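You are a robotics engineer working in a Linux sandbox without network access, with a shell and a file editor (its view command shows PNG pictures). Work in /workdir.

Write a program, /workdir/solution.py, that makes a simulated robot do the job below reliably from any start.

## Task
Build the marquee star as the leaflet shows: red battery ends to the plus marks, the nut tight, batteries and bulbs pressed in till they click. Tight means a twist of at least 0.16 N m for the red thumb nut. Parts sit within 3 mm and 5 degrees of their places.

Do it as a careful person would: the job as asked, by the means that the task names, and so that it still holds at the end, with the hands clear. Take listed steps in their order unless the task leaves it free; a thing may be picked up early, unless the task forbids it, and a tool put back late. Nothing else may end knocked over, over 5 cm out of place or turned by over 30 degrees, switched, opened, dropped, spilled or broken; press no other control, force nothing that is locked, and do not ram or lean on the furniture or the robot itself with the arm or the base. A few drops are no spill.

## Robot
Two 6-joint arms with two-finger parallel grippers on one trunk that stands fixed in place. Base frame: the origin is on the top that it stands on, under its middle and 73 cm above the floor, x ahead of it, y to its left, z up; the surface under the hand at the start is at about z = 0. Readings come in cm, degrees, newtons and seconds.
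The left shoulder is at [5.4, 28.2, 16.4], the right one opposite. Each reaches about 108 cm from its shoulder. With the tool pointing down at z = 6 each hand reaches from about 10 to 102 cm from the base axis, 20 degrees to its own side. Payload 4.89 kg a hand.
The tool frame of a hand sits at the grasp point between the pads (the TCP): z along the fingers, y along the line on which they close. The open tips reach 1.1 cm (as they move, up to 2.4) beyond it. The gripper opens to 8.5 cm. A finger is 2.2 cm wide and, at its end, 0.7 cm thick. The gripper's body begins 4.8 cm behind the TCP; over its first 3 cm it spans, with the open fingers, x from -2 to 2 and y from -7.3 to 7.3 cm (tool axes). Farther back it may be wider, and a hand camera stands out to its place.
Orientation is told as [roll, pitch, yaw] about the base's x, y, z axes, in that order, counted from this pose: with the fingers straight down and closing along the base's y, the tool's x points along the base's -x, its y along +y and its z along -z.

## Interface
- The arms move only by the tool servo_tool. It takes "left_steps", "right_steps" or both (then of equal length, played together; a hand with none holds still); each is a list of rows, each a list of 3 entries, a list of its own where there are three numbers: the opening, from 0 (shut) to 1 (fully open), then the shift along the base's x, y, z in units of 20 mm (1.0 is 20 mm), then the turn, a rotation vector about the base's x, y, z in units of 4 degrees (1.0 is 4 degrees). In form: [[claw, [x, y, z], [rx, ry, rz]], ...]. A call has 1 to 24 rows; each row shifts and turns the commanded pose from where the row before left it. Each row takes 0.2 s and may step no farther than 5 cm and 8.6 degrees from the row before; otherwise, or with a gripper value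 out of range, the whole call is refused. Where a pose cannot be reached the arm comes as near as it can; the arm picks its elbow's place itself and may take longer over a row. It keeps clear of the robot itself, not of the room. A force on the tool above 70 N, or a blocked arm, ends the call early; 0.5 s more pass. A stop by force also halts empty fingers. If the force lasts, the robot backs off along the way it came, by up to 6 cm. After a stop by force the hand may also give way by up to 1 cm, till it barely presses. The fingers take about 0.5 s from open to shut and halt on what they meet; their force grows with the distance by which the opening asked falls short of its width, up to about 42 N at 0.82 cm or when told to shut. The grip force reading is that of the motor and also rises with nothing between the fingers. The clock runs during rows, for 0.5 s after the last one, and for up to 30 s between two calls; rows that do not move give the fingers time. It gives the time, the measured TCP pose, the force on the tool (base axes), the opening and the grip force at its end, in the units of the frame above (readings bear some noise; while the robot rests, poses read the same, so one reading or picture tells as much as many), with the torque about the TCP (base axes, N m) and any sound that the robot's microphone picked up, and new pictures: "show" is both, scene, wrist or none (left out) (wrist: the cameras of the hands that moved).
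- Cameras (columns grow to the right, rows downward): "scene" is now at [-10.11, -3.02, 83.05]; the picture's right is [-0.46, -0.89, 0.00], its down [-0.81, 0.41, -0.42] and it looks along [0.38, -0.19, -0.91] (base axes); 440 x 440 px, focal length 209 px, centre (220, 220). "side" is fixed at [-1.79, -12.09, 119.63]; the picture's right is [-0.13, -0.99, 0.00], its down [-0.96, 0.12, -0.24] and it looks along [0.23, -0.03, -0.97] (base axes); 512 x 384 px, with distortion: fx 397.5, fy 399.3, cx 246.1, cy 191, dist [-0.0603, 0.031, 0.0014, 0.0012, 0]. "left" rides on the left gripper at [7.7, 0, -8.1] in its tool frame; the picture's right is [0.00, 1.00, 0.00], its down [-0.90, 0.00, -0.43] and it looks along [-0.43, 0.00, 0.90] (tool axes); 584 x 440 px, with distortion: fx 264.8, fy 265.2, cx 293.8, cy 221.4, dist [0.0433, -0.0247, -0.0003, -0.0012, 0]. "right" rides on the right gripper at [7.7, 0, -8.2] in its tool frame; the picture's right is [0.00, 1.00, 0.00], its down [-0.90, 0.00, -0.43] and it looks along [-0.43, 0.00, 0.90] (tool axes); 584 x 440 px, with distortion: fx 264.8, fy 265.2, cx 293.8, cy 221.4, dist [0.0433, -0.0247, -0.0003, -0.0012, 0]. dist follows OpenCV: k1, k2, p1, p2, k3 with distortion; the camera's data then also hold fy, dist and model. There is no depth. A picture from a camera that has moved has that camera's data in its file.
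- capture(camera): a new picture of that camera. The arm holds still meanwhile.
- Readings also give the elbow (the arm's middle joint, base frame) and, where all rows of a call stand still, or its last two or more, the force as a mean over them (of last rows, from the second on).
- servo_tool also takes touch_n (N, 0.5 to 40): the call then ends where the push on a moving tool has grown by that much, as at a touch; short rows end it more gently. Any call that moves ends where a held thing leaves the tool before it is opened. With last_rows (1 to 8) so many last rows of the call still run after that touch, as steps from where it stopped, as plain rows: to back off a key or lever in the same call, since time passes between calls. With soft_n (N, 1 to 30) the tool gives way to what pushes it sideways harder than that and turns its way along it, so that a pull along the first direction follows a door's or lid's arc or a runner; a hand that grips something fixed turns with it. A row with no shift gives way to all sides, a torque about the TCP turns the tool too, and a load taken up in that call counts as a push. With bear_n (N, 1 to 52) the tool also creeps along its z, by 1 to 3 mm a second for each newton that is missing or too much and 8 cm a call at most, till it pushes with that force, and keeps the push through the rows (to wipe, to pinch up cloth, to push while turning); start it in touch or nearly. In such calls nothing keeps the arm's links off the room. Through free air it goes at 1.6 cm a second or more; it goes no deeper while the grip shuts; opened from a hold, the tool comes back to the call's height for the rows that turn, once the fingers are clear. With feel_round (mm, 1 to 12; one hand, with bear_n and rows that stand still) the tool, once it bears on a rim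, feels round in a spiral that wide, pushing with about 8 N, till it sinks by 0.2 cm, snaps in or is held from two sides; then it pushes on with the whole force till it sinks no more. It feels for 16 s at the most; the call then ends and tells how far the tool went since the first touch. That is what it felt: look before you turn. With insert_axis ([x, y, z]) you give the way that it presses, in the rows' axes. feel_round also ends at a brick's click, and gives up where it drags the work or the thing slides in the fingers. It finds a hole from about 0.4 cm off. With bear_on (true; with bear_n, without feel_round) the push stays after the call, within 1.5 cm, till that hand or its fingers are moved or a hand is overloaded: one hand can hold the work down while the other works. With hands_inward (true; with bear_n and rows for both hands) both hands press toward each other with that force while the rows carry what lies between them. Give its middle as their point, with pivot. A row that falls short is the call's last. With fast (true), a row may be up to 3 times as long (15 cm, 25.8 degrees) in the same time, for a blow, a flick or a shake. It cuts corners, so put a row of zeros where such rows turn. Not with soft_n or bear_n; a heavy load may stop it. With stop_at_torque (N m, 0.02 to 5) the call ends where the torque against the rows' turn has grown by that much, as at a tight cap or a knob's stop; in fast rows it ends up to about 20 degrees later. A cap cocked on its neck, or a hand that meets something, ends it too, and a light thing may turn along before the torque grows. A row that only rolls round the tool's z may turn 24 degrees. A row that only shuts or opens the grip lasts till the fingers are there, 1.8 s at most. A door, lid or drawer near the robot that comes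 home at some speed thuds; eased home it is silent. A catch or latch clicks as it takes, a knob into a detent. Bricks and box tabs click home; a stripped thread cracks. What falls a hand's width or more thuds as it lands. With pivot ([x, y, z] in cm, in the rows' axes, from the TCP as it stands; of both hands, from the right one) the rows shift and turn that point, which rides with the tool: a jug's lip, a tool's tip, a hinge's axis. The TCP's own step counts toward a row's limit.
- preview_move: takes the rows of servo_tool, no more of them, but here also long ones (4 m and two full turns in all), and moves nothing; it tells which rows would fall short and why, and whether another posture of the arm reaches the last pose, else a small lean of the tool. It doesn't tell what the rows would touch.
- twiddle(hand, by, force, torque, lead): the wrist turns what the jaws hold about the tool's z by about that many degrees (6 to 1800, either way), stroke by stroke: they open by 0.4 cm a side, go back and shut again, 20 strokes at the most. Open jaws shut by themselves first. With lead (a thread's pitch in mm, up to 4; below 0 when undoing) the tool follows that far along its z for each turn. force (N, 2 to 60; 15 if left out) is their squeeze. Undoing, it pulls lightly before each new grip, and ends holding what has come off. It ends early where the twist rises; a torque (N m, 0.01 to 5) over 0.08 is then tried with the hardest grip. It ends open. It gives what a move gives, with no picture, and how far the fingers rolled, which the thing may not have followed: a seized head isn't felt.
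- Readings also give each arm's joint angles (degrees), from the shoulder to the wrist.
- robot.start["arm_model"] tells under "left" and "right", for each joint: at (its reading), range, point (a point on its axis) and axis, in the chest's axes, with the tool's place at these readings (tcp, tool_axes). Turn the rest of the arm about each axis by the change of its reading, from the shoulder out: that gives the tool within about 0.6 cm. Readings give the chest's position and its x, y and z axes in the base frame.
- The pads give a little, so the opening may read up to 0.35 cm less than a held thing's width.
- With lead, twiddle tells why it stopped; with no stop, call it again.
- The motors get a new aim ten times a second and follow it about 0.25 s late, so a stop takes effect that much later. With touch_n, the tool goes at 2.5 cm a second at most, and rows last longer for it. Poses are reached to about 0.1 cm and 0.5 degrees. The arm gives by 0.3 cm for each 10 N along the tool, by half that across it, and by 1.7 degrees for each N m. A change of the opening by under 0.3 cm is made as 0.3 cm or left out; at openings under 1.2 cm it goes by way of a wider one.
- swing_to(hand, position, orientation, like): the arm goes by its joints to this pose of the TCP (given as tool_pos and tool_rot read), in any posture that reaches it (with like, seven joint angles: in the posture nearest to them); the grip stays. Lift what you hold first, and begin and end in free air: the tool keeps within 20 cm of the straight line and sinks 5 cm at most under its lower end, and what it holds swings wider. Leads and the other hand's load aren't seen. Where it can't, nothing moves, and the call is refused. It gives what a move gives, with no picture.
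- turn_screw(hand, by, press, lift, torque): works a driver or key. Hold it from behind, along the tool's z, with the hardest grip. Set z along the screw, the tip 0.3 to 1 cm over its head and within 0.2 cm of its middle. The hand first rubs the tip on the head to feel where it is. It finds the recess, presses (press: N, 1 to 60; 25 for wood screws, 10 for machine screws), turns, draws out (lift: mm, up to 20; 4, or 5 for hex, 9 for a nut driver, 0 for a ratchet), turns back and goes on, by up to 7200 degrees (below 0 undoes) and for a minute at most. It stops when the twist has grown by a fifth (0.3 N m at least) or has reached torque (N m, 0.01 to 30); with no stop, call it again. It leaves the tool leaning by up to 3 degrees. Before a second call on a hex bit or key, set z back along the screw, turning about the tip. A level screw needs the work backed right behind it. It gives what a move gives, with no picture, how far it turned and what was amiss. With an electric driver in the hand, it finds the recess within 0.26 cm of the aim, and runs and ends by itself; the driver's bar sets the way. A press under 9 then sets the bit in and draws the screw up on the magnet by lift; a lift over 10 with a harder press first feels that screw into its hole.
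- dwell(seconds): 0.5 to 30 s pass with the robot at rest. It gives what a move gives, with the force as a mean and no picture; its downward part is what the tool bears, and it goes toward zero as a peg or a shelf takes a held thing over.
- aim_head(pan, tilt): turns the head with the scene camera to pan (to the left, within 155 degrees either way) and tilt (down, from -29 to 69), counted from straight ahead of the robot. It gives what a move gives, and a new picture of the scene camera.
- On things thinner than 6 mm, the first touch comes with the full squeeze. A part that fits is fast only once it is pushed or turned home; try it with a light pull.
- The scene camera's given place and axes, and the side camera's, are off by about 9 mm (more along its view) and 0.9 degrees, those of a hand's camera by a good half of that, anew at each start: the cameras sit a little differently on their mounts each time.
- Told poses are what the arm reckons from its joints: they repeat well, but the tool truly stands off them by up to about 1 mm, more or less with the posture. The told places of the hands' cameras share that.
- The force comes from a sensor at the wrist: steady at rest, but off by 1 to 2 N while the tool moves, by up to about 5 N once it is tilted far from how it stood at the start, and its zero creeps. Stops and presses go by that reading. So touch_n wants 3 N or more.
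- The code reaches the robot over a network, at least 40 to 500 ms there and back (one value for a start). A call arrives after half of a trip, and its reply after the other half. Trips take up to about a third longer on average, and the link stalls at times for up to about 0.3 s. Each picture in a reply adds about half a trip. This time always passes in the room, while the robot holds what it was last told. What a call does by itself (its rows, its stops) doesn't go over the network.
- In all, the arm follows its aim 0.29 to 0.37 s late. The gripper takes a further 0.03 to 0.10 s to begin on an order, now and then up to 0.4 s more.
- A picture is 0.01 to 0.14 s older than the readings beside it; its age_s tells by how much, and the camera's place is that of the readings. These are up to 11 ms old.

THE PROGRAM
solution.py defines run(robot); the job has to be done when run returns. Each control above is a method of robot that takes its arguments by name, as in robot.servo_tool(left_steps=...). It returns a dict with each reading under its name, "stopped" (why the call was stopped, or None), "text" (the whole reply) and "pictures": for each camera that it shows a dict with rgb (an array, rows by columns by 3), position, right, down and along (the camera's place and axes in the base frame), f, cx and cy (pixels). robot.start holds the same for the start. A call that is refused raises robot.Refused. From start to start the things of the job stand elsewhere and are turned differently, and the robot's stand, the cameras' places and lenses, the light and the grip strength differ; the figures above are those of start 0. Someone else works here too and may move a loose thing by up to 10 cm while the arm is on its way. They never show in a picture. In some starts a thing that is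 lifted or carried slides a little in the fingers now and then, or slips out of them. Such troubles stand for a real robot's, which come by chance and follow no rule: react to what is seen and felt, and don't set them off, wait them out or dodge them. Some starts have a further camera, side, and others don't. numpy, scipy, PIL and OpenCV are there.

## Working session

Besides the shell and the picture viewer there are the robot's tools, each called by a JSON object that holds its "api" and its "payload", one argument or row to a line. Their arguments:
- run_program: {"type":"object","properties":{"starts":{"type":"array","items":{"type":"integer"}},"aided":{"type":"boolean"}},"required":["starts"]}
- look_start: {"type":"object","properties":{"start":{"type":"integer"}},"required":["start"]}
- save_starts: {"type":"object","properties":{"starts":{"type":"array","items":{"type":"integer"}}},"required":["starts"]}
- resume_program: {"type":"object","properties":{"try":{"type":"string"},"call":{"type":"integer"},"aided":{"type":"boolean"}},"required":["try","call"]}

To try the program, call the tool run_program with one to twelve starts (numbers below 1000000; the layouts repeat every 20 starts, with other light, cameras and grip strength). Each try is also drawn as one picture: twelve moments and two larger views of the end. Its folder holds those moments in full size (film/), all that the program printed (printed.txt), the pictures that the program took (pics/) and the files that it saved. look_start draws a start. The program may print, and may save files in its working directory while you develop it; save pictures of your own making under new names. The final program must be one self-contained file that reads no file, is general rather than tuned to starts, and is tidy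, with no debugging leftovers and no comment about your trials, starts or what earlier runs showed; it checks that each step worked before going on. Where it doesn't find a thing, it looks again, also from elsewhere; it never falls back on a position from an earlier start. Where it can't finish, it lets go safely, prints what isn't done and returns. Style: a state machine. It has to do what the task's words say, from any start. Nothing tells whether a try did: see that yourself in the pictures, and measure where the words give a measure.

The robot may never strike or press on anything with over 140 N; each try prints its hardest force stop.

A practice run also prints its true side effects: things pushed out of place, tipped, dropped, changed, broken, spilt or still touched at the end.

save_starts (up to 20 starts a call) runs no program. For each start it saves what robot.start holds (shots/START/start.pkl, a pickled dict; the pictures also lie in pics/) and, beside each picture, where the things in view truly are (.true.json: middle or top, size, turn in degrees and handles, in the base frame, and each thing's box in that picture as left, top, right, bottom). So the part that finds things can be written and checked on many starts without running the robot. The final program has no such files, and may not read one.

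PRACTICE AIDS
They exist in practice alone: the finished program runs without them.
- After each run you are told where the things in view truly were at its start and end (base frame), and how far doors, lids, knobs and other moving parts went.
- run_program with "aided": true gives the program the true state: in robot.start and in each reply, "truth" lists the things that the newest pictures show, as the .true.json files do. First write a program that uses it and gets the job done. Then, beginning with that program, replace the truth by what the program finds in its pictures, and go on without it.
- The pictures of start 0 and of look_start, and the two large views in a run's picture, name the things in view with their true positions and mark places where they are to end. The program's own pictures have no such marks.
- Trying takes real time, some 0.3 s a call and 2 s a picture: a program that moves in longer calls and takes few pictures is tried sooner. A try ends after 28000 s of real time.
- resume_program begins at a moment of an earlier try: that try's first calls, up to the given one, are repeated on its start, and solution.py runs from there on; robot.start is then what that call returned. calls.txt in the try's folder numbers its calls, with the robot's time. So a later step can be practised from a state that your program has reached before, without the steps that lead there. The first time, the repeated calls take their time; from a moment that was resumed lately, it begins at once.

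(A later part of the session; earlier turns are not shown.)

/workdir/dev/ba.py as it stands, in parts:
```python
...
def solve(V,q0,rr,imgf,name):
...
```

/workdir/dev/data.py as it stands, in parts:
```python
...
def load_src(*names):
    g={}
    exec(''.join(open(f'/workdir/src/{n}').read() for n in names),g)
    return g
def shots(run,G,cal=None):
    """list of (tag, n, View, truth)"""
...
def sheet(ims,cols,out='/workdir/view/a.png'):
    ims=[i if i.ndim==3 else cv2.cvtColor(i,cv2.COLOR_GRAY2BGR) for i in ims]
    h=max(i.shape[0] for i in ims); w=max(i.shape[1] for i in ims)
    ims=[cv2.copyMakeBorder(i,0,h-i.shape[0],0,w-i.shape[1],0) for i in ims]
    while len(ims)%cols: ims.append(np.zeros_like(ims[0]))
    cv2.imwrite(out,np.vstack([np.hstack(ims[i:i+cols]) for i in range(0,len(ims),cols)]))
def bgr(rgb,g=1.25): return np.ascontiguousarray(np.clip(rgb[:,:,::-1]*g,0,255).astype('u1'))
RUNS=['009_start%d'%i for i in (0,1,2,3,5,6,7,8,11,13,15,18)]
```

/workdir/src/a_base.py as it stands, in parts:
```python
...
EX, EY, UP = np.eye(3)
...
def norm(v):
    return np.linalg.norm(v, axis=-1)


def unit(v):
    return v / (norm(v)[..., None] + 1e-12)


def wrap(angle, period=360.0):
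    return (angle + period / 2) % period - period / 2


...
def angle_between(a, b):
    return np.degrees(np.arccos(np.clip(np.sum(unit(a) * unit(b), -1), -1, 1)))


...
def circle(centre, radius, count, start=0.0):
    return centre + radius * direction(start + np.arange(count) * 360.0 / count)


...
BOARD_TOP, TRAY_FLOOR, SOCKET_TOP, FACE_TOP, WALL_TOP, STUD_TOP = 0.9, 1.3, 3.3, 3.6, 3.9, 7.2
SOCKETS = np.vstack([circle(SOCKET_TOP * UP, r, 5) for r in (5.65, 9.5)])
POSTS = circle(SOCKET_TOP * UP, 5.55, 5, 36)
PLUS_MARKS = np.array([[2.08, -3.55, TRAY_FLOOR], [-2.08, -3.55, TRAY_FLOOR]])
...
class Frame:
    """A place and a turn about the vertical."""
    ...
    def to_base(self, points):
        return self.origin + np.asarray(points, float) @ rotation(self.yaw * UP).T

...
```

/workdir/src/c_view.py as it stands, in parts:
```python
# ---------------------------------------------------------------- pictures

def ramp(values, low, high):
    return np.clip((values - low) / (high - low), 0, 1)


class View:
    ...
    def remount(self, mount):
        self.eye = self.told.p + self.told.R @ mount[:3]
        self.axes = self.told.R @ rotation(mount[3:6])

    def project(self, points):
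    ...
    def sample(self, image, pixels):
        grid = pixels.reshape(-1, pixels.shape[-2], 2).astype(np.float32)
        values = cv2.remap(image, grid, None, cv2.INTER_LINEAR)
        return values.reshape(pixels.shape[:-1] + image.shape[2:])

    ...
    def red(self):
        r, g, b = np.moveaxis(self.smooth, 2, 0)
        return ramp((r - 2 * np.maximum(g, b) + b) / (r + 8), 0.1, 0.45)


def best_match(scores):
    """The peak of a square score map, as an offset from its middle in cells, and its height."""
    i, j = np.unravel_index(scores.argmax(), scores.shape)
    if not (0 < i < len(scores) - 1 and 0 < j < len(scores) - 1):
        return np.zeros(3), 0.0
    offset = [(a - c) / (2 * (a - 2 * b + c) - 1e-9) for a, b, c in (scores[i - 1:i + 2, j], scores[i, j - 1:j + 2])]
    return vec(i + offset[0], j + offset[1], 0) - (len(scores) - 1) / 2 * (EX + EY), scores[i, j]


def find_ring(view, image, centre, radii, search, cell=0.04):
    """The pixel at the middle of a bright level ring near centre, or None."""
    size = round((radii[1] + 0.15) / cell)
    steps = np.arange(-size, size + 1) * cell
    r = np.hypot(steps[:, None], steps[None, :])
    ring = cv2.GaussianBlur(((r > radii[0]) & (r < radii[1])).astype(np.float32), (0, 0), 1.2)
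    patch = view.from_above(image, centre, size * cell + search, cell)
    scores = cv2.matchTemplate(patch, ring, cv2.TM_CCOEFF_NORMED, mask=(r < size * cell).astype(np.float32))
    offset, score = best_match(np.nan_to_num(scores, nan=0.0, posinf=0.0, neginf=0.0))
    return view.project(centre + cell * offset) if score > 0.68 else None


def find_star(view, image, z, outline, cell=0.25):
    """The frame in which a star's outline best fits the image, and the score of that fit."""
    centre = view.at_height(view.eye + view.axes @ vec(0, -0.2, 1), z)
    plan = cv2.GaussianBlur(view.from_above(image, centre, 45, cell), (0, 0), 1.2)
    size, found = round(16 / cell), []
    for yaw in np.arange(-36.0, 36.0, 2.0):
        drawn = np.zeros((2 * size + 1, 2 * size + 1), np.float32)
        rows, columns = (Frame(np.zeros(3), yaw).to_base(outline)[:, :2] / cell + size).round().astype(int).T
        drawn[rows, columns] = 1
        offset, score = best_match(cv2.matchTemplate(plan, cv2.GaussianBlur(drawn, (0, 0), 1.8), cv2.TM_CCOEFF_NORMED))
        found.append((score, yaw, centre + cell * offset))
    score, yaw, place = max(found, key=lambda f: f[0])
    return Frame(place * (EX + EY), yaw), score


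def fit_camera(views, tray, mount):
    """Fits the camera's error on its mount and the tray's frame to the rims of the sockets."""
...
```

View /workdir/view/a.png

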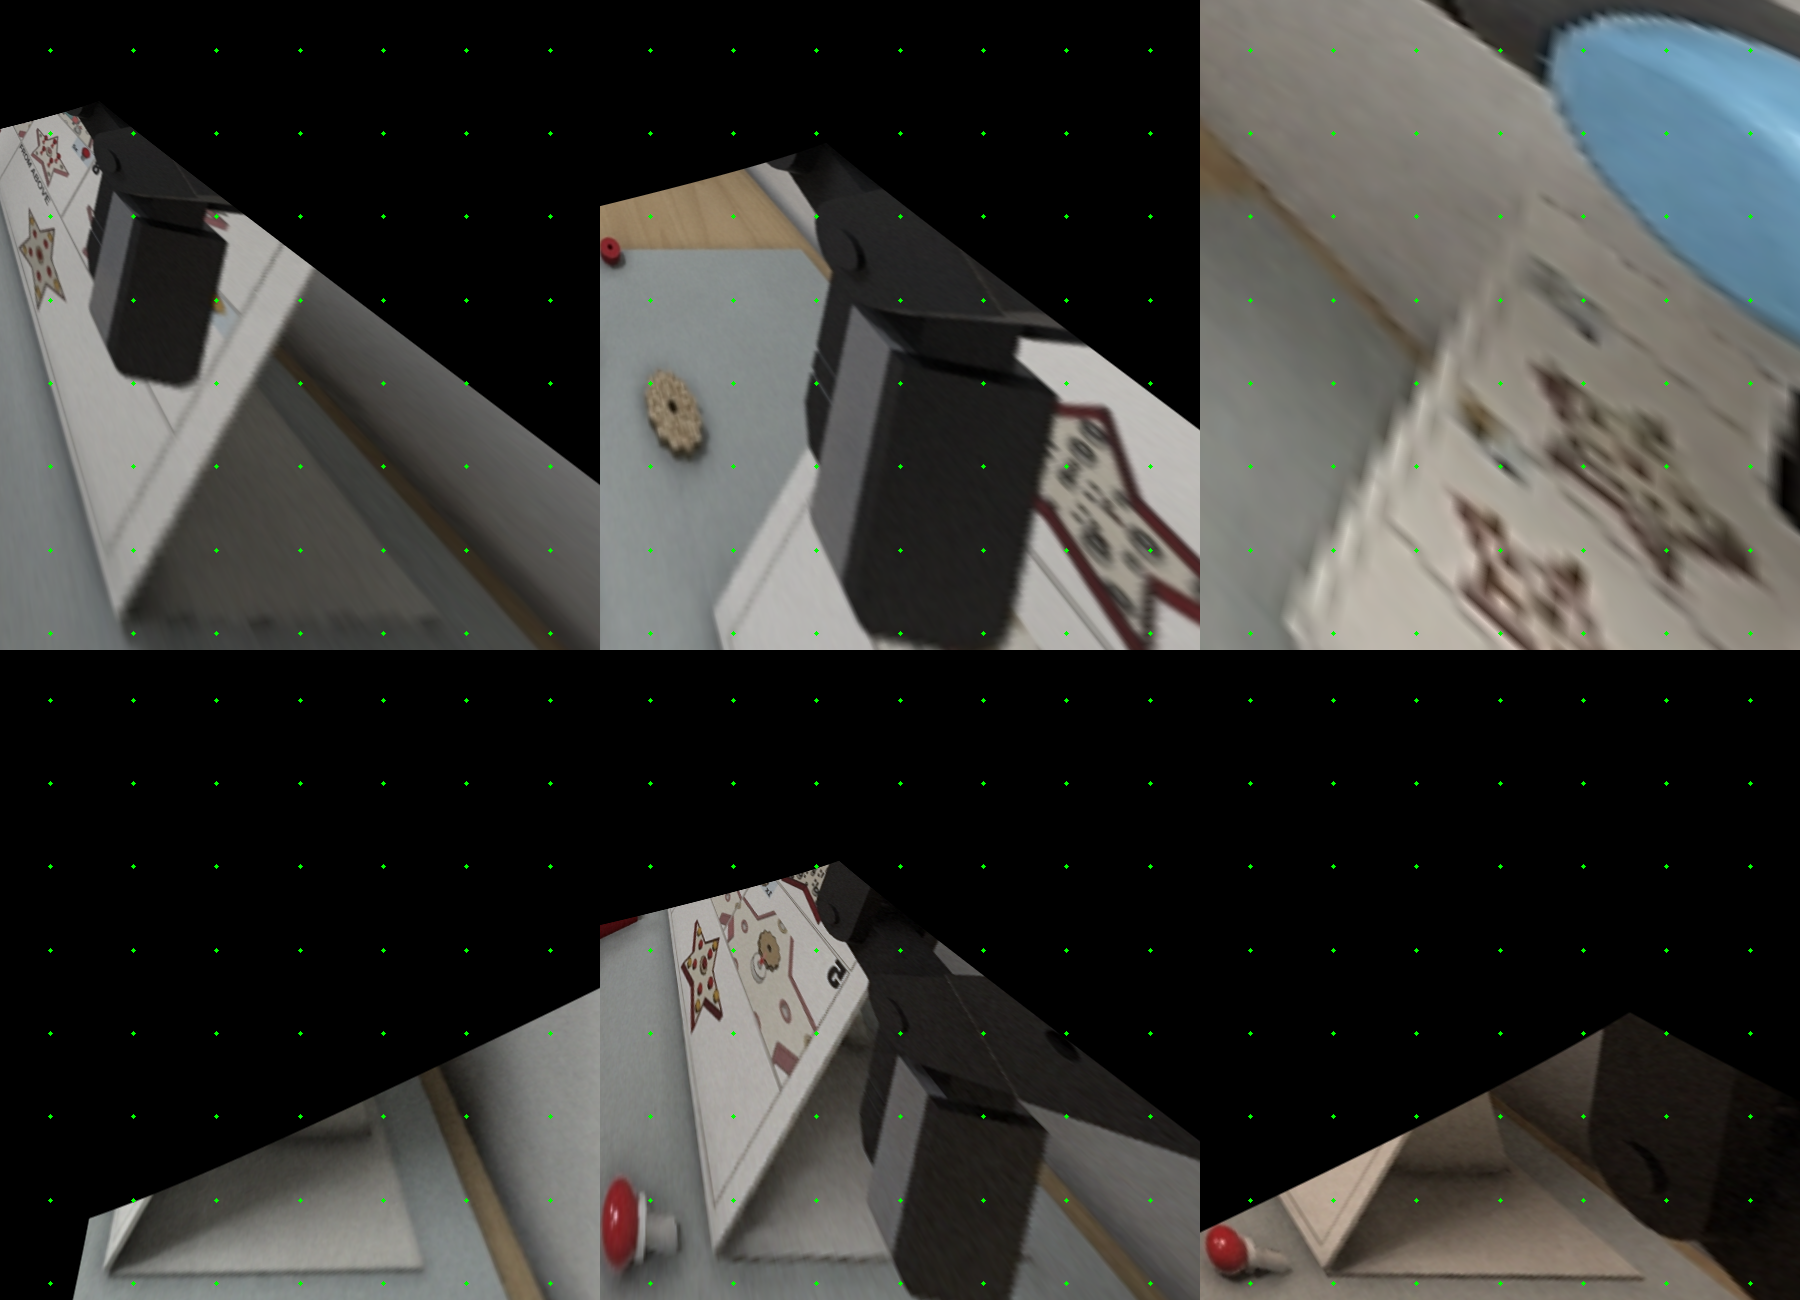

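```bash
cd /workdir; python - <<'EOF'
s=open('src/c_view.py').read()
s=s.replace('''        return ramp((r - 2 * np.maximum(g, b) + b) / (r + 8), 0.1, 0.45)
''','''        return ramp((r - 2 * np.maximum(g, b) + b) / (r + 8), 0.1, 0.45)

    @cached_property
    def gold(self):
        r, g, b = np.moveaxis(self.smooth, 2, 0)
        return ramp((r - b) / (r + 4), 0.42, 0.64) * ramp(g / (r + 4), 0.5, 0.64)

    @cached_property
    def teal(self):
        r, g, b = np.moveaxis(self.smooth, 2, 0)
        return ramp((np.minimum(g, b) - r) / (g + 8), 0.08, 0.4)

    @cached_property
    def tones(self):
        """Logarithms of the colours: their differences do not depend on the light."""
        return np.log(cv2.GaussianBlur(self.rgb, (0, 0), 0.6) + 12)

    @cached_property
    def pale(self):
        return self.tones.min(2)

    @cached_property
    def bright(self):
        return self.tones.max(2)

    @cached_property
    def beige(self):
        r, g, b = np.moveaxis(self.smooth, 2, 0)
        return ramp((r - b) / (r + 4), 0.02, 0.2) * ramp((r - b) / (r + 4), 0.5, 0.36)

    @cached_property
    def glitter(self):
        speckle = self.bright - cv2.medianBlur(self.bright, 5)
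        return ramp(cv2.GaussianBlur(np.minimum(np.abs(speckle), 0.1) * self.beige, (0, 0), 1.5), 0.015, 0.05)

    def sees(self, points, margin=0.0):
        """Whether the points, with this much room around them, lie in the picture above the fingers."""
        u, v = np.moveaxis(self.project(points), -1, 0)
        room = margin * self.focal[0] / norm(points - self.eye)
        return (u > room) & (u < self.rgb.shape[1] - room) & (v > room) & (v < FINGER_ROW - room)
''')
s=s.replace('''# ---------------------------------------------------------------- pictures

''','''# ---------------------------------------------------------------- pictures

FINGER_ROW = 252


''')
open('src/c_view.py','w').write(s)
EOF
cat > src/d_parts.py <<'EOF'
# ---------------------------------------------------------------- the parts and how they look

GLOBE, COLLAR, STEM_END = 1.15, 1.65, 3.55
BULBS = ("red bulb", "gold bulb")


@dataclass
class Part:
    """A bulb's centre is that of its globe and its axis runs from the stem to the globe.

    A battery's axis points to its red end, a keeper's along its length, a disc's along its hole.
    """
    kind: str
    centre: np.ndarray
    axis: np.ndarray
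    score: float = 0.0

    def at(self, along):
        return self.centre + np.multiply.outer(along, self.axis)

    def in_hand(self, tool):
        return Part(self.kind, (self.centre - tool.p) @ tool.R, self.axis @ tool.R, self.score)

    def carried(self, tool):
        return Part(self.kind, tool.p + tool.R @ self.centre, tool.R @ self.axis, self.score)


class Edges:
    """Contrasts across the edges that a round part would show in a view, for many poses at once."""

    def __init__(self, view, centre, axis, blur):
        self.view, self.centre, self.axis = view, centre[:, None], axis[:, None]
        self.sight = unit(view.eye - self.centre)
        self.side = unit(np.cross(self.axis, self.sight) + 1e-6)
        self.front = np.cross(self.side, self.axis)
        self.facing = np.sign(np.sum(self.axis * self.sight, -1, keepdims=True))
        self.gap = blur + 1.1 * norm(view.eye - centre.mean(0)) / view.focal[0]

    def across(self, image, points, outward):
        inner, outer = self.view.sample(image, self.view.project(points + np.multiply.outer([-self.gap, self.gap], outward)))
        return inner - outer

    def radial(self, angles, front=None):
        angles = np.radians(angles)[:, None]
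        return np.cos(angles) * (self.front if front is None else front) + np.sin(angles) * self.side

    def ball(self, image, radius):
        outward = self.radial(np.linspace(-140, 140, 24), np.cross(self.sight, self.side))
        return self.across(image, self.centre + radius * outward, outward)

    def sides(self, image, start, end, radius, count):
        along = np.repeat(np.linspace(start, end, count), 2)[:, None]
        outward = self.radial(np.tile([-90, 90], count))
        return self.across(image, self.centre + along * self.axis + radius * outward, outward)

    def seam(self, image, along, radius, way):
        """The near half of a circle round the axis, crossed along the axis."""
        points = self.centre + along * self.axis + radius * self.radial(np.linspace(-60, 60, 7))
        return self.across(image, points, way * self.axis + 0 * points)

    def end(self, image, along, radius, way, count=7):
        """The half of an end's rim that belongs to the outline."""
        outward = -way * self.facing * self.radial(np.linspace(-75, 75, count))
        return self.across(image, self.centre + along * self.axis + radius * outward, 0.8 * (outward + way * self.axis))

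    def ring(self, image, along, radius):
        outward = self.radial(np.arange(0, 360, 30))
        return self.across(image, self.centre + self.facing * along * self.axis + radius * outward, outward)


def lighter(contrast, scale=0.4):
    return np.tanh(contrast / scale).mean(1)


def differing(contrast):
    return np.tanh(np.abs(contrast).max(2) / 0.3).mean(1)


def bulb_score(e, colour):
    pale, tones = e.view.pale, e.view.tones
    globe = e.ball(colour, GLOBE).mean(1)
    collar = (lighter(e.seam(pale, -GLOBE, 0.87, 1)) + lighter(e.seam(pale, -COLLAR, 0.87, -1))
              + lighter(e.sides(pale, -1.25, -1.55, 0.87, 3))) / 3
    stem = 0.75 * differing(e.sides(tones, -2.0, -3.25, 0.5, 7)) + 0.25 * differing(e.end(tones, -STEM_END, 0.38, -1))
    return 0.5 * globe + 0.27 * collar + 0.23 * stem


def battery_score(e):
    red, teal = e.view.red, e.view.teal
    return (0.35 * e.sides(teal, -2.3, 0.8, 0.7, 10).mean(1) + 0.25 * e.sides(red, 1.2, 2.3, 0.7, 4).mean(1)
            + 0.1 * e.seam(red, 1.0, 0.7, -1).mean(1) + 0.1 * e.seam(teal, 1.0, 0.7, 1).mean(1)
            + 0.1 * e.seam(red, 2.45, 0.7, 1).mean(1) + 0.1 * e.seam(teal, -2.45, 0.7, -1).mean(1))


def nut_score(e):
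    outline = sum(e.end(e.view.red, 0.65 * way, 1.25, way, 12).mean(1) for way in (1, -1)) / 2
    return 0.6 * outline - 0.4 * lighter(e.ring(e.view.bright, 0.65, 0.3), 0.6)


def rosette_score(e):
    outline = sum(e.end(e.view.glitter, 0.3 * way, 2.05, way, 12).mean(1) for way in (1, -1))
    return 0.5 * outline - 0.5 * lighter(e.ring(e.view.bright, 0.45, 0.35), 0.6)


SCORES = {"red bulb": lambda e: bulb_score(e, e.view.red), "gold bulb": lambda e: bulb_score(e, e.view.gold),
          "battery": battery_score, "nut": nut_score, "rosette": rosette_score}


def fit_part(guess, views, shift=0.6, turn=0.6, rounds=18, cost=None):
    """The pose near the guess whose edges best match the views, found by an evolving population."""
    random = np.random.default_rng(0)
    centre, axis = np.tile(guess.centre, (12, 1)), np.tile(guess.axis, (12, 1))
    for k in range(rounds):
        spread, count = 0.76 ** k, 40 if k == 0 else 14
        steps = random.normal(size=(2, 12 * count, 3)) * random.uniform(0.2, 1.2, (2, 12 * count, 1)) * spread
        steps[:, :12] = 0
        centre = np.tile(centre, (count, 1)) + shift * steps[0]
        axis = unit(np.tile(axis, (count, 1)) + turn * steps[1])
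        scores = np.mean([SCORES[guess.kind](Edges(view, centre, axis, 0.4 * shift * spread ** 1.5))
                          for view in views], 0)
        best = np.argsort(-scores + (cost(centre, axis) if cost else 0))[:12]
        centre, axis = centre[best], axis[best]
    return Part(guess.kind, centre[0], axis[0], scores[best[0]])


EOF
cat > dev/t5.py <<'EOF'
from data import *
import time
G=load_src('a_base.py','b_arm.py','c_view.py','d_parts.py'); globals().update(G)
np.set_printoptions(suppress=True,precision=2,linewidth=170)
KIND={'teal battery':'battery','red thumb nut':'nut','glitter rosette':'rosette','red bulb':'red bulb','gold bulb':'gold bulb'}
rs=np.random.default_rng(1); res={}; ims=[]
def drawpart(v,p,sc=3,h=42):
    c=p.at(-1.2) if 'bulb' in p.kind else p.centre
    u=v.project(c).round().astype(int); im=cv2.resize(bgr(cv2.getRectSubPix(v.rgb,(2*h+1,2*h+1),(float(u[0]),float(u[1])))),None,fx=sc,fy=sc,interpolation=cv2.INTER_CUBIC)
    pts=[]
    e=Edges(v,p.centre[None],p.axis[None],0); old=e.across
    def rec(image,points,out): pts.append(points[0]); return old(image,points,out)
    e.across=rec; SCORES[p.kind](e)
    for q in v.project(np.vstack(pts)): cv2.circle(im,tuple(((q-u+h+.5)*sc-.5).round().astype(int)),1,(0,255,0),-1)
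    return im
if __name__=='__main__':
  for run in RUNS:
    V,cal=shots(run,G); errs=[]
    for t in sorted({v.tag for v in V if v.tag.startswith('close')}):
        S=[v for v in V if v.tag==t]
        c=np.mean([v.eye+19*(v.tool.R@np.array([-np.sin(np.radians(12)),0,np.cos(np.radians(12))])) for v in S],0)
        T=min([x for x in S[0].truth if x['name'] in KIND],key=lambda x:norm(x['centre']-c)); k=KIND[T['name']]; C=np.array(T['centre'])
        g=C.copy()
        if 'bulb' in k:
            P=C+circle(np.zeros(3),1.15,36); v=S[0]; m=cv2.GaussianBlur(v.red if 'red' in k else v.gold,(0,0),6)
            g=P[v.sample(m,v.project(P)[None])[0].argmax()]
        g=g+rs.normal(size=3)*[.2,.2,.35]
        t0=time.time()
        p=fit_part(Part(k,g,UP*(k in('nut','rosette'))*1.0),S,turn=.25 if k in('nut','rosette') else 1.0)
        dt=time.time()-t0
        e=(p.at(-1.2) if 'bulb' in k else p.centre)-C
        tilt=angle_between(p.axis,UP)
        errs.append((k,e,tilt,T['tilt'],p.score,dt,drawpart(S[0],p),t))
    m=np.median([e[1] for e in errs],0)
    for k,e,tilt,tt,s,dt,im,t in errs:
        dtilt=tilt-tt if k!='battery' else abs(tilt-90)-abs(wrap(tt,90))
        if k in('nut','rosette'): dtilt=min(tilt,180-tilt)-min(tt,180-tt)
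        res.setdefault(k,[]).append(np.r_[e-m*[1,1,0],dtilt,s,dt])
        if norm(e-m)>.2 or abs(dtilt)>5: print(run,t,k,e,round(tilt),tt,round(s,2)); ims.append(im)
  for k,r in res.items(): r=np.array(r); print(k,len(r),'med',np.median(r,0),'sd',r.std(0),'minscore',r[:,4].min().round(2))
  if ims: sheet(ims[:28],7)
EOF
cd dev; python t5.py
```

```text
009_start0 close0 gold bulb [-0.1  -0.2   0.44] 93 78 0.41
009_start0 close1 battery [-0.01  0.01  0.12] 86 134 0.62
009_start0 close2 gold bulb [-0.01 -0.04  0.27] 89 78 0.61
009_start0 close3 gold bulb [ 0.02 -0.01  0.13] 90 78 0.53
009_start0 close4 battery [0.11 0.04 0.22] 88 11 0.72
009_start0 close5 red bulb [0.03 0.09 0.46] 90 78 0.63
009_start0 close7 rosette [ 0.08 -0.02  0.35] 12 0 0.78
009_start1 close3 gold bulb [ 0.01 -0.14  0.15] 86 78 0.44
009_start1 close4 gold bulb [ 1.48 -0.67  0.51] 74 78 0.42
009_start1 close6 battery [-0.06 -0.07  0.2 ] 85 0 0.67
009_start2 close0 gold bulb [-0.04 -0.09  0.33] 106 98 0.61
009_start2 close1 battery [ 0.11 -0.03  0.27] 87 11 0.7
009_start2 close2 gold bulb [-0.   -0.06  0.34] 88 78 0.62
009_start2 close4 gold bulb [-0.02 -0.06  0.35] 86 78 0.65
009_start2 close5 battery [0.05 0.04 0.28] 87 11 0.68
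009_start2 close7 rosette [ 0.15 -0.09  0.31] 21 0 0.72
009_start3 close1 battery [ 0.04 -0.13  0.08] 86 11 0.71
009_start3 close2 red bulb [ 0.07 -0.15  0.42] 86 78 0.6
009_start3 close4 red bulb [0.04 0.04 0.51] 92 78 0.68
009_start3 close5 gold bulb [0.04 0.02 0.26] 104 97 0.65
009_start3 close7 nut [ 0.08 -0.05  0.28] 7 0 0.78
009_start5 close0 battery [-0.15 -0.04  0.04] 86 19 0.65
009_start5 close1 battery [ 0.   -0.07  0.26] 104 21 0.7
009_start5 close2 gold bulb [-0.2  -0.01  0.26] 91 78 0.57
009_start5 close4 red bulb [-0.13  0.01  0.43] 87 78 0.65
009_start5 close5 rosette [-0.   -0.12  0.36] 15 0 0.81
009_start5 close7 gold bulb [-0.12 -0.06  0.25] 104 95 0.68
009_start6 close1 gold bulb [ 0.03 -0.05  0.39] 106 97 0.61
009_start6 close2 battery [0.04 0.   0.17] 85 0 0.68
009_start6 close3 gold bulb [-0.    0.01  0.15] 88 78 0.49
009_start6 close4 battery [-0.06 -0.09  0.34] 86 11 0.68
009_start6 close5 red bulb [-0.04 -0.03  0.59] 92 78 0.63
009_start6 close6 nut [-0.   -0.02  0.32] 6 0 0.75
009_start6 close7 rosette [-0.07 -0.25  0.34] 22 0 0.64
009_start7 close0 battery [0.05 0.11 0.25] 85 168 0.65
009_start7 close1 gold bulb [0.05 0.05 0.3 ] 103 96 0.62
009_start7 close2 red bulb [0.02 0.12 0.39] 89 78 0.64
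009_start7 close3 gold bulb [0.03 0.14 0.15] 89 78 0.52
009_start7 close4 nut [0.06 0.01 0.34] 10 0 0.75
009_start7 close5 gold bulb [0.08 0.06 0.13] 88 78 0.57
009_start7 close6 battery [ 0.07 -0.04  0.32] 100 17 0.68
009_start7 close7 rosette [-0.08  0.12  0.4 ] 17 0 0.71
009_start8 close0 red bulb [ 0.04 -0.    0.34] 103 97 0.71
009_start8 close1 battery [0.14 0.03 0.3 ] 88 11 0.71
009_start8 close2 battery [ 0.12 -0.03  0.35] 87 11 0.78
009_start8 close3 gold bulb [ 0.05 -0.05  0.34] 88 78 0.64
009_start8 close4 gold bulb [0.11 0.04 0.26] 102 96 0.61
009_start8 close6 gold bulb [ 0.1  -0.04  0.28] 90 78 0.54
009_start8 close7 rosette [ 0.11 -0.    0.51] 6 0 0.85
009_start11 close0 battery [-0.02  0.07  0.19] 87 11 0.69
009_start11 close1 gold bulb [-0.01  0.14  0.26] 102 97 0.6
009_start11 close2 battery [-0.01  0.09  0.26] 87 11 0.72
009_start11 close3 nut [0.01 0.32 0.27] 7 24 0.73
009_start11 close4 gold bulb [0.03 0.09 0.36] 91 78 0.5
009_start11 close5 red bulb [0.01 0.16 0.43] 89 78 0.73
009_start11 close6 rosette [-0.1   0.14  0.39] 11 0 0.69
009_start11 close7 gold bulb [-0.02  0.14  0.17] 89 78 0.56
009_start13 close1 gold bulb [0.09 0.19 0.22] 104 97 0.66
009_start13 close2 gold bulb [0.05 0.16 0.27] 101 96 0.61
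009_start13 close3 red bulb [0.09 0.19 0.33] 84 78 0.66
009_start13 close4 rosette [0.15 0.11 0.4 ] 9 0 0.79
009_start13 close5 gold bulb [0.08 0.14 0.1 ] 91 78 0.46
009_start13 close6 battery [0.15 0.2  0.31] 88 11 0.76
009_start13 close7 nut [0.08 0.17 0.38] 6 0 0.77
009_start15 close0 gold bulb [0.02 0.12 0.3 ] 104 98 0.58
009_start15 close2 battery [0.09 0.18 0.25] 87 11 0.68
009_start15 close4 red bulb [0.08 0.19 0.41] 87 78 0.74
009_start18 close1 battery [ 0.16 -0.09  0.18] 85 11 0.62
009_start18 close2 gold bulb [ 0.11 -0.09  0.15] 91 78 0.54
009_start18 close3 gold bulb [ 0.13 -0.06  0.18] 101 95 0.69
009_start18 close4 red bulb [0.09 0.   0.52] 86 78 0.66
009_start18 close5 red bulb [ 0.07 -0.07  0.58] 90 78 0.65
009_start18 close6 battery [ 0.1  -0.1   0.23] 89 11 0.7
009_start18 close7 rosette [ 0.24 -0.14  0.37] 16 0 0.77
gold bulb 30 med [-0.   -0.01  0.26  8.81  0.6   0.09] sd [0.28 0.12 0.1  3.77 0.07 0.  ] minscore 0.41
battery 24 med [ 0.01  0.01  0.23 -7.53  0.68  0.06] sd [0.05 0.06 0.08 9.04 0.04 0.  ] minscore 0.62
red bulb 18 med [-0.02  0.02  0.41  7.9   0.65  0.09] sd [0.04 0.06 0.12 3.84 0.05 0.  ] minscore 0.58
nut 12 med [0.   0.01 0.31 3.8  0.76 0.06] sd [0.03 0.06 0.05 6.57 0.04 0.  ] minscore 0.63
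rosette 12 med [ 0.02 -0.03  0.36 11.57  0.79  0.06] sd [0.08 0.06 0.06 6.83 0.07 0.  ] minscore 0.64
```

View /workdir/view/a.png

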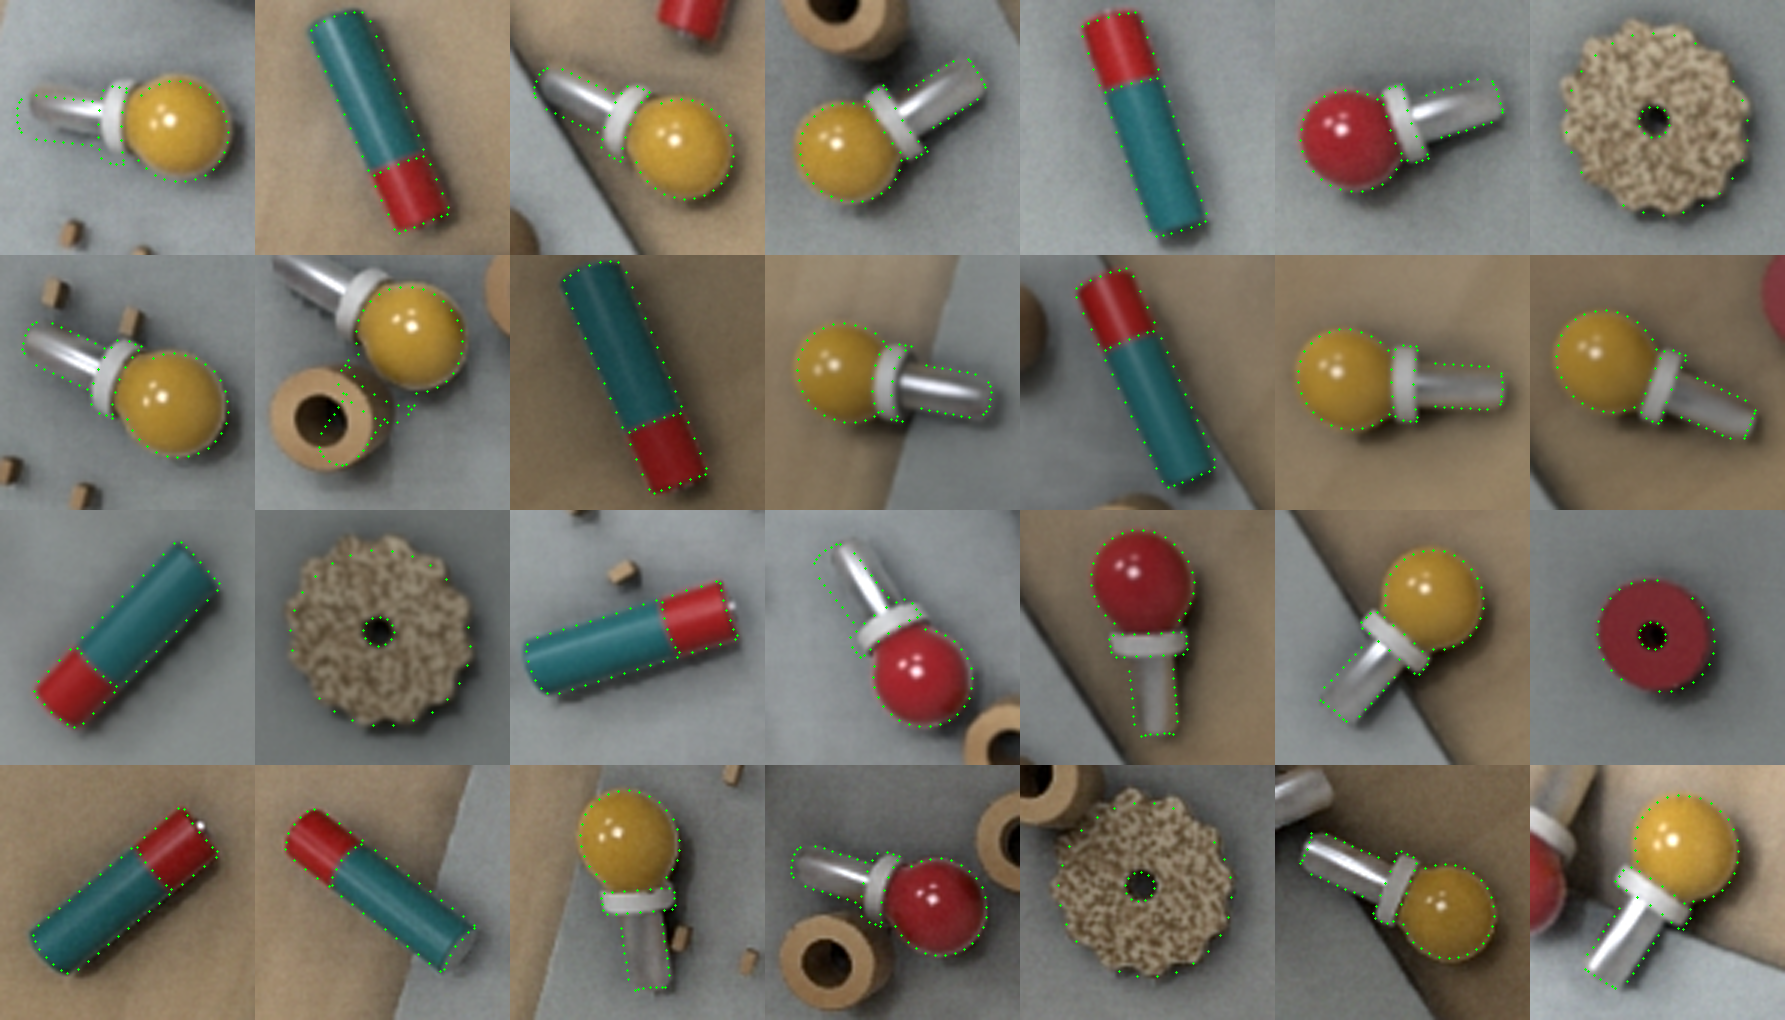

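```bash
cd /workdir/dev; cat > t6.py <<'EOF'
from t5 import *
ims=[]
for run in ['009_start8','009_start13','009_start6']:
    V,cal=shots(run,G)
    for t in sorted({v.tag for v in V if v.tag.startswith('close')}):
        S=[v for v in V if v.tag==t]
        c=np.mean([v.eye+19*(v.tool.R@np.array([-np.sin(np.radians(12)),0,np.cos(np.radians(12))])) for v in S],0)
        T=min([x for x in S[0].truth if x['name'] in KIND],key=lambda x:norm(x['centre']-c)); k=KIND[T['name']]; C=np.array(T['centre'])
        # pure stereo of colour centroid
        if k=='rosette': continue
        A=np.zeros((3,3));b=np.zeros(3); rad=[]
        for v in S:
            r,g,bb=np.moveaxis(v.rgb,2,0)
            m={'red bulb':v.red,'nut':v.red,'gold bulb':v.gold,'battery':v.teal+v.red}[k]
            n,lab,st,cen=cv2.connectedComponentsWithStats((m>.5).astype('u1'))
            u=v.project(C); i=min([i for i in range(1,n) if st[i,4]>200],key=lambda i:norm(cen[i]-u))
            K=np.array([[v.focal[0],0,v.middle[0]],[0,v.focal[1],v.middle[1]],[0,0,1]])
            d=unit(v.axes@np.r_[cv2.undistortPoints(cen[i].reshape(1,1,2),K,v.dist).ravel(),1]); M=np.eye(3)-np.outer(d,d); A+=M;b+=M@v.eye
            rad.append(np.sqrt(st[i,4]/np.pi*(d@v.axes[:,2])**3)/v.focal[0])
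        X=np.linalg.solve(A,b); print(run,k,X,C,T['tilt'],T['foot_top_z'],np.array(rad)*[norm(X-v.eye) for v in S])
        if k=='red bulb':
            u=S[0].project(X).round().astype(int); print(S[0].rgb[u[1]+3,u[0]-22:u[0]-10].T.round()) if len(ims)<2 else 0; ims.append(0)
EOF
python t6.py
```

```text
009_start8 red bulb [12.97 -1.72  1.9 ] [14.1 -1.4  1.3] 97 [-0.5, 3.1] [1.02 1.1 ]
[[140. 141. 139. 141. 143. 146. 154. 159. 143. 147. 153. 154.]
 [123. 123. 122. 124. 125. 126. 126. 109.  66.  50.  44.  42.]
 [101. 101. 100. 102. 105. 107. 109.  95.  57.  47.  47.  46.]]
009_start8 battery [15.06  3.76  2.13] [14.9  2.9  1.6] 11 [0.8, 2.4] [1.18 1.16]
009_start8 battery [29.18  2.86  2.04] [28.4  3.2  1.6] 11 [0.8, 2.4] [1.22 1.21]
009_start8 gold bulb [28.58 13.76  1.66] [29.7 13.9  0.9] 78 [-0.9, 2.8] [1.07 1.08]
009_start8 gold bulb [37.48 11.89  1.85] [36.7 10.8  1.3] 96 [-0.5, 3.1] [1.09 0.98]
009_start8 nut [38.26  1.48  2.29] [38.2  1.5  1.6] 0 [0.9, 2.2] [1.29 1.28]
009_start8 gold bulb [43.92  3.9   2.63] [44.1  2.8  1.8] 78 [0.0, 3.7] [1.02 1.01]
009_start13 battery [17.85 -3.08  1.95] [18.7 -3.2  1.3] 16 [0.0, 2.7] [1.03 1.13]
009_start13 gold bulb [23.54 21.94  1.47] [23.4 20.5  1.3] 97 [-0.1, 2.8] [1.08 1.03]
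009_start13 gold bulb [30.25 21.98  1.91] [29.5 20.8  1.3] 96 [-0.5, 3.1] [1.06 0.96]
009_start13 red bulb [34.79 -0.03  2.67] [33.9 -1.   1.8] 78 [0.0, 3.7] [1.13 1.11]
[[ 99. 104. 103.  87.  66.  58.  71.  83.  90.  94.  98. 106.]
 [ 97. 104. 102.  82.  54.  30.  32.  33.  32.  29.  27.  29.]
 [ 93.  99.  96.  80.  54.  31.  31.  34.  33.  31.  27.  30.]]
009_start13 gold bulb [44.67  7.87  2.48] [43.5  8.1  1.8] 78 [0.0, 3.7] [1.01 1.02]
009_start13 battery [48.25 -4.22  1.03] [47.8 -4.5  1.6] 11 [0.8, 2.4] [1.27 1.54]
009_start13 nut [48.17  1.13  2.43] [48.1  1.   1.6] 0 [0.9, 2.2] [1.28 1.28]
009_start6 red bulb [20.27  9.86  2.4 ] [20.4 10.9  1.5] 62 [-0.9, 3.8] [1.14 1.14]
009_start6 gold bulb [23.5  11.89  1.7 ] [23.2 10.7  1.3] 97 [-0.4, 3.0] [1.04 0.99]
009_start6 battery [29.86 19.21  1.2 ] [29.1 19.2  0.7] 0 [0.0, 1.4] [1.15 1.14]
009_start6 gold bulb [34.93 -5.98  2.59] [33.8 -5.8  1.8] 78 [-0.2, 3.9] [1.01 1.01]
009_start6 battery [36.12 -0.68  2.23] [36.2 -0.6  1.6] 11 [0.8, 2.4] [1.43 1.44]
009_start6 red bulb [35.37  3.87  2.61] [36.6  3.9  1.8] 78 [0.0, 3.7] [1.1  1.12]
009_start6 nut [41.37  7.85  2.38] [41.4  7.9  1.6] 0 [0.9, 2.2] [1.28 1.28]
```

```bash
cd /workdir/dev; cat > t7.py <<'EOF'
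from t5 import *
for run in RUNS:
    V,cal=shots(run,G); tray=Frame(*cal['tray'])
    S=[v for v in V if v.side=='left' and v.tag in('calL','survey')]
    soc=tray.to_base(SOCKETS)
    rims=[(v,k,find_ring(v,v.white,soc[k],(.57,.86),.6)) for v in S for k in range(10) if v.sees(soc[k],1) or v.tag=='calL']
    rims=[r for r in rims if r[2] is not None]
    def mis(q):
        P=Frame(q[6:9],q[9]).to_base(np.vstack([circle(3.3*UP,r,5) for r in q[10:12]]))
        for v in S: v.remount(q[:6])
        return np.concatenate([v.project(P[k])-u for v,k,u in rims])
    q0=np.r_[cal['left'][0],tray.origin,tray.yaw,5.65,9.5]
    r0=mis(q0).reshape(-1,2); tg=np.array([v.tag for v,_,_ in rims])
    q=least_squares(mis,q0,loss='cauchy').x
    print(run[4:].ljust(8),cal['left'][0][:3],cal['right'][0][:3],'|',(tg=='survey').sum(),np.median(norm(r0[tg=='survey'])).round(2),q[:3],q[6:],np.median(abs(mis(q))).round(2))
EOF
python t7.py
```

```text
start0   [ 0.26  0.07 -0.56] [0.2  0.21 0.71] | 15 3.08 [ 0.21 -0.01 -0.26] [ 28.14 -26.97  -0.08   0.04   5.6    9.39] 0.06
start1   [0.05 0.18 0.23] [-0.19  0.56 -0.93] | 16 1.57 [0.05 0.08 0.49] [ 33.14 -22.05  -0.01   0.03   5.59   9.38] 0.08
start2   [ 0.17  0.24 -0.75] [0.37 0.19 0.62] | 12 2.69 [ 0.15  0.14 -0.49] [ 33.22 -32.04   0.02   0.04   5.59   9.39] 0.09
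start3   [ 0.13 -0.42 -0.67] [-0.08  0.3  -0.98] | 10 2.5 [ 0.14 -0.47 -0.37] [ 33.19 -32.03   0.01  -0.04   5.59   9.38] 0.07
start5   [-0.08 -0.15 -1.33] [-0.2   0.44  0.51] | 25 1.75 [-0.09 -0.21 -1.02] [ 33.01 -12.02  -0.1   -0.03   5.59   9.38] 0.07
start6   [ 0.41  0.14 -0.04] [ 0.31  0.09 -0.43] | 10 2.01 [0.44 0.05 0.23] [ 33.15 -32.05   0.     0.02   5.59   9.38] 0.06
start7   [-0.07 -0.1   0.7 ] [ 0.31 -0.26  0.18] | 16 1.49 [-0.04 -0.18  0.99] [ 33.23 -21.9   -0.04   0.04   5.59   9.38] 0.06
start8   [ 0.44  0.51 -0.47] [-0.14 -0.12 -1.2 ] | 10 2.08 [ 0.5   0.48 -0.14] [ 28.25 -32.    -0.06   0.01   5.59   9.38] 0.09
start11  [0.27 0.35 0.32] [ 0.29  0.17 -0.06] | 15 1.54 [0.29 0.3  0.61] [ 33.17 -21.83  -0.08   0.04   5.59   9.38] 0.14
start13  [ 0.01  0.43 -0.53] [-0.24 -0.61 -0.26] | 17 1.46 [ 0.05  0.39 -0.25] [ 33.27 -21.86  -0.04   0.09   5.6    9.39] 0.08
start15  [0.24 0.21 0.33] [-0.13  0.01 -0.1 ] | 15 1.53 [0.26 0.16 0.6 ] [ 33.25 -21.86  -0.05   0.05   5.59   9.39] 0.09
start18  [-0.39  0.17 -0.75] [ 0.32  0.44 -0.88] | 15 2.3 [-0.4   0.18 -0.53] [ 33.31 -27.07   0.11   0.03   5.6    9.39] 0.05
```

```bash
cd /workdir; sed -i 's/for r in (5.65, 9.5)/for r in (5.59, 9.385)/; s/SOCKET_TOP \* UP, 5.55, 5, 36/SOCKET_TOP * UP, 5.5, 5, 36/' src/a_base.py
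cd dev; cat > recal.py <<'EOF'
from t5 import *
for run in RUNS:
    V,cal=shots(run,G); new={}
    for side,tags in(('left',('calL','survey')),('right',('calR','find','faceS'))):
        S=[v for v in V if v.side==side and v.tag in tags]
        tray=Frame(cal['tray'][0],0.)
        S=[v for v in S if v.sees(tray.to_base(SOCKETS),1).sum()>=3]
        m,tray,err=fit_camera(S,tray,cal[side][0]); new[side]=(m,cal[side][1]); new['tray'+side]=(tray.origin,tray.yaw)
        print(run[4:].ljust(8),side,len(S),m,tray.origin,round(tray.yaw,2),round(err,2),end=' ')
    print(); new['tray']=new['trayleft']
    pickle.dump(new,open(f'/workdir/runs/{run}/cal.pkl','wb'))
EOF
python recal.py; python t5.py | tail -32
```

```text
start0   left 5 [ 0.22 -0.01 -0.28 -0.17  0.13 -1.14] [ 28.14 -26.97  -0.04] 0.05 0.08 start0   right 6 [ 0.17  0.1   0.95 -0.62 -0.13  0.43] [ 28.15 -27.14  -0.04] 0.0 0.08 
start1   left 6 [ 0.05  0.08  0.48 -0.15  0.19  0.1 ] [ 33.14 -22.05  -0.01] 0.02 0.07 start1   right 6 [-0.22  0.47 -0.66 -0.45 -0.13 -0.31] [ 33.34 -21.99  -0.  ] -0.0 0.09 
start2   left 5 [ 0.13  0.19 -0.47  0.3  -0.19  0.27] [ 33.22 -32.04   0.01] 0.08 0.09 start2   right 6 [ 0.33  0.12  0.88 -0.64  0.23 -0.02] [ 33.3  -32.1   -0.02] -0.04 0.11 
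start3   left 5 [ 0.13 -0.48 -0.39  0.65 -0.21 -0.06] [ 33.19 -32.03   0.  ] -0.05 0.07 start3   right 6 [-0.13  0.25 -0.69 -0.24  0.48 -0.41] [ 33.24 -32.17  -0.02] 0.05 0.09 
start5   left 7 [-0.09 -0.19 -1.04 -0.19  0.2   0.45] [ 33.   -12.02  -0.08] -0.03 0.08 start5   right 5 [-0.21  0.39  0.77  0.04 -0.04  0.01] [ 33.3  -11.93   0.02] -0.06 0.1 
start6   left 4 [ 0.43  0.08  0.23 -0.24 -0.17 -0.05] [ 33.15 -32.05   0.  ] 0.06 0.06 start6   right 6 [ 0.26  0.02 -0.17 -0.07  0.21 -0.02] [ 33.38 -31.97  -0.03] -0.0 0.07 
start7   left 6 [-0.05 -0.17  0.96  0.17 -0.11 -0.13] [ 33.23 -21.9   -0.03] 0.05 0.07 start7   right 6 [ 0.26 -0.35  0.43 -0.49  0.24  0.05] [ 33.03 -22.03  -0.01] -0.04 0.07 
start8   left 5 [ 0.5   0.49 -0.17 -0.08  0.01  0.12] [ 28.25 -32.    -0.03] 0.01 0.09 start8   right 6 [-0.12 -0.21 -0.92  0.43 -0.3  -0.03] [ 28.26 -31.86  -0.  ] -0.04 0.08 
start11  left 6 [ 0.28  0.32  0.6  -0.32 -0.07  0.05] [ 33.17 -21.83  -0.06] 0.08 0.14 start11  right 6 [ 0.31  0.05  0.2  -0.18 -0.29 -0.73] [ 33.13 -22.08  -0.03] 0.02 0.09 
start13  left 6 [ 0.05  0.4  -0.25  0.11 -0.46 -0.17] [ 33.27 -21.86  -0.03] 0.1 0.07 start13  right 6 [-0.24 -0.74  0.01 -0.21 -0.1   0.35] [ 33.06 -22.1    0.  ] 0.02 0.08 
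start15  left 6 [ 0.26  0.15  0.6  -0.21  0.25 -0.3 ] [ 33.25 -21.86  -0.03] 0.03 0.09 start15  right 6 [-0.14 -0.12  0.16 -0.51  0.38  0.36] [ 33.04 -22.08  -0.02] 0.02 0.1 
start18  left 5 [-0.38  0.15 -0.47  0.89 -0.16 -0.68] [ 33.3  -27.07   0.07] 0.02 0.09 start18  right 6 [ 0.3   0.29 -0.64 -0.48  0.14 -0.24] [ 33.15 -26.9   -0.01] 0.02 0.1 
009_start11 close0 battery [-0.02  0.06 -0.08] 87 11 0.69
009_start11 close1 gold bulb [-0.01  0.14 -0.02] 102 97 0.6
009_start11 close2 battery [-0.    0.09 -0.03] 88 11 0.72
009_start11 close3 nut [0.02 0.33 0.03] 7 24 0.73
009_start11 close4 gold bulb [0.05 0.09 0.06] 91 78 0.5
009_start11 close5 red bulb [0.01 0.16 0.16] 89 78 0.73
009_start11 close6 rosette [-0.09  0.14  0.14] 11 0 0.69
009_start11 close7 gold bulb [-0.02  0.13 -0.12] 89 78 0.56
009_start13 close1 gold bulb [ 0.1   0.18 -0.06] 104 97 0.66
009_start13 close2 gold bulb [ 0.05  0.17 -0.01] 102 96 0.61
009_start13 close3 red bulb [0.1  0.19 0.05] 83 78 0.66
009_start13 close4 rosette [0.15 0.14 0.11] 6 0 0.8
009_start13 close5 gold bulb [ 0.09  0.15 -0.18] 91 78 0.46
009_start13 close6 battery [0.16 0.21 0.07] 89 11 0.76
009_start13 close7 nut [0.09 0.18 0.08] 6 0 0.78
009_start15 close0 gold bulb [0.03 0.11 0.06] 105 98 0.59
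009_start15 close2 battery [ 0.09  0.19 -0.04] 90 11 0.7
009_start15 close3 red bulb [0.05 0.16 0.08] 103 97 0.72
009_start15 close4 red bulb [0.08 0.2  0.11] 86 78 0.75
009_start18 close0 nut [ 0.04 -0.07 -0.07] 33 42 0.61
009_start18 close1 battery [ 0.18 -0.1  -0.11] 86 11 0.63
009_start18 close2 gold bulb [ 0.13 -0.06 -0.2 ] 88 78 0.54
009_start18 close3 gold bulb [ 0.14 -0.06 -0.08] 101 95 0.68
009_start18 close4 red bulb [0.09 0.   0.22] 85 78 0.67
009_start18 close5 red bulb [ 0.08 -0.06  0.29] 89 78 0.66
009_start18 close6 battery [ 0.12 -0.1   0.  ] 88 11 0.71
009_start18 close7 rosette [ 0.26 -0.14  0.11] 16 0 0.77
gold bulb 30 med [-0.   -0.01 -0.03  8.16  0.6   0.09] sd [0.04 0.04 0.09 2.73 0.07 0.  ] minscore 0.4
battery 24 med [ 0.01  0.   -0.04 -7.92  0.68  0.06] sd [0.05 0.06 0.07 8.83 0.04 0.  ] minscore 0.63
red bulb 18 med [-0.02  0.01  0.11  6.62  0.66  0.09] sd [0.04 0.04 0.11 3.58 0.05 0.  ] minscore 0.58
nut 12 med [0.   0.01 0.02 3.89 0.77 0.06] sd [0.03 0.06 0.05 7.18 0.05 0.  ] minscore 0.61
rosette 12 med [ 0.01 -0.02  0.09  9.68  0.79  0.06] sd [0.07 0.06 0.08 6.89 0.07 0.  ] minscore 0.64
```

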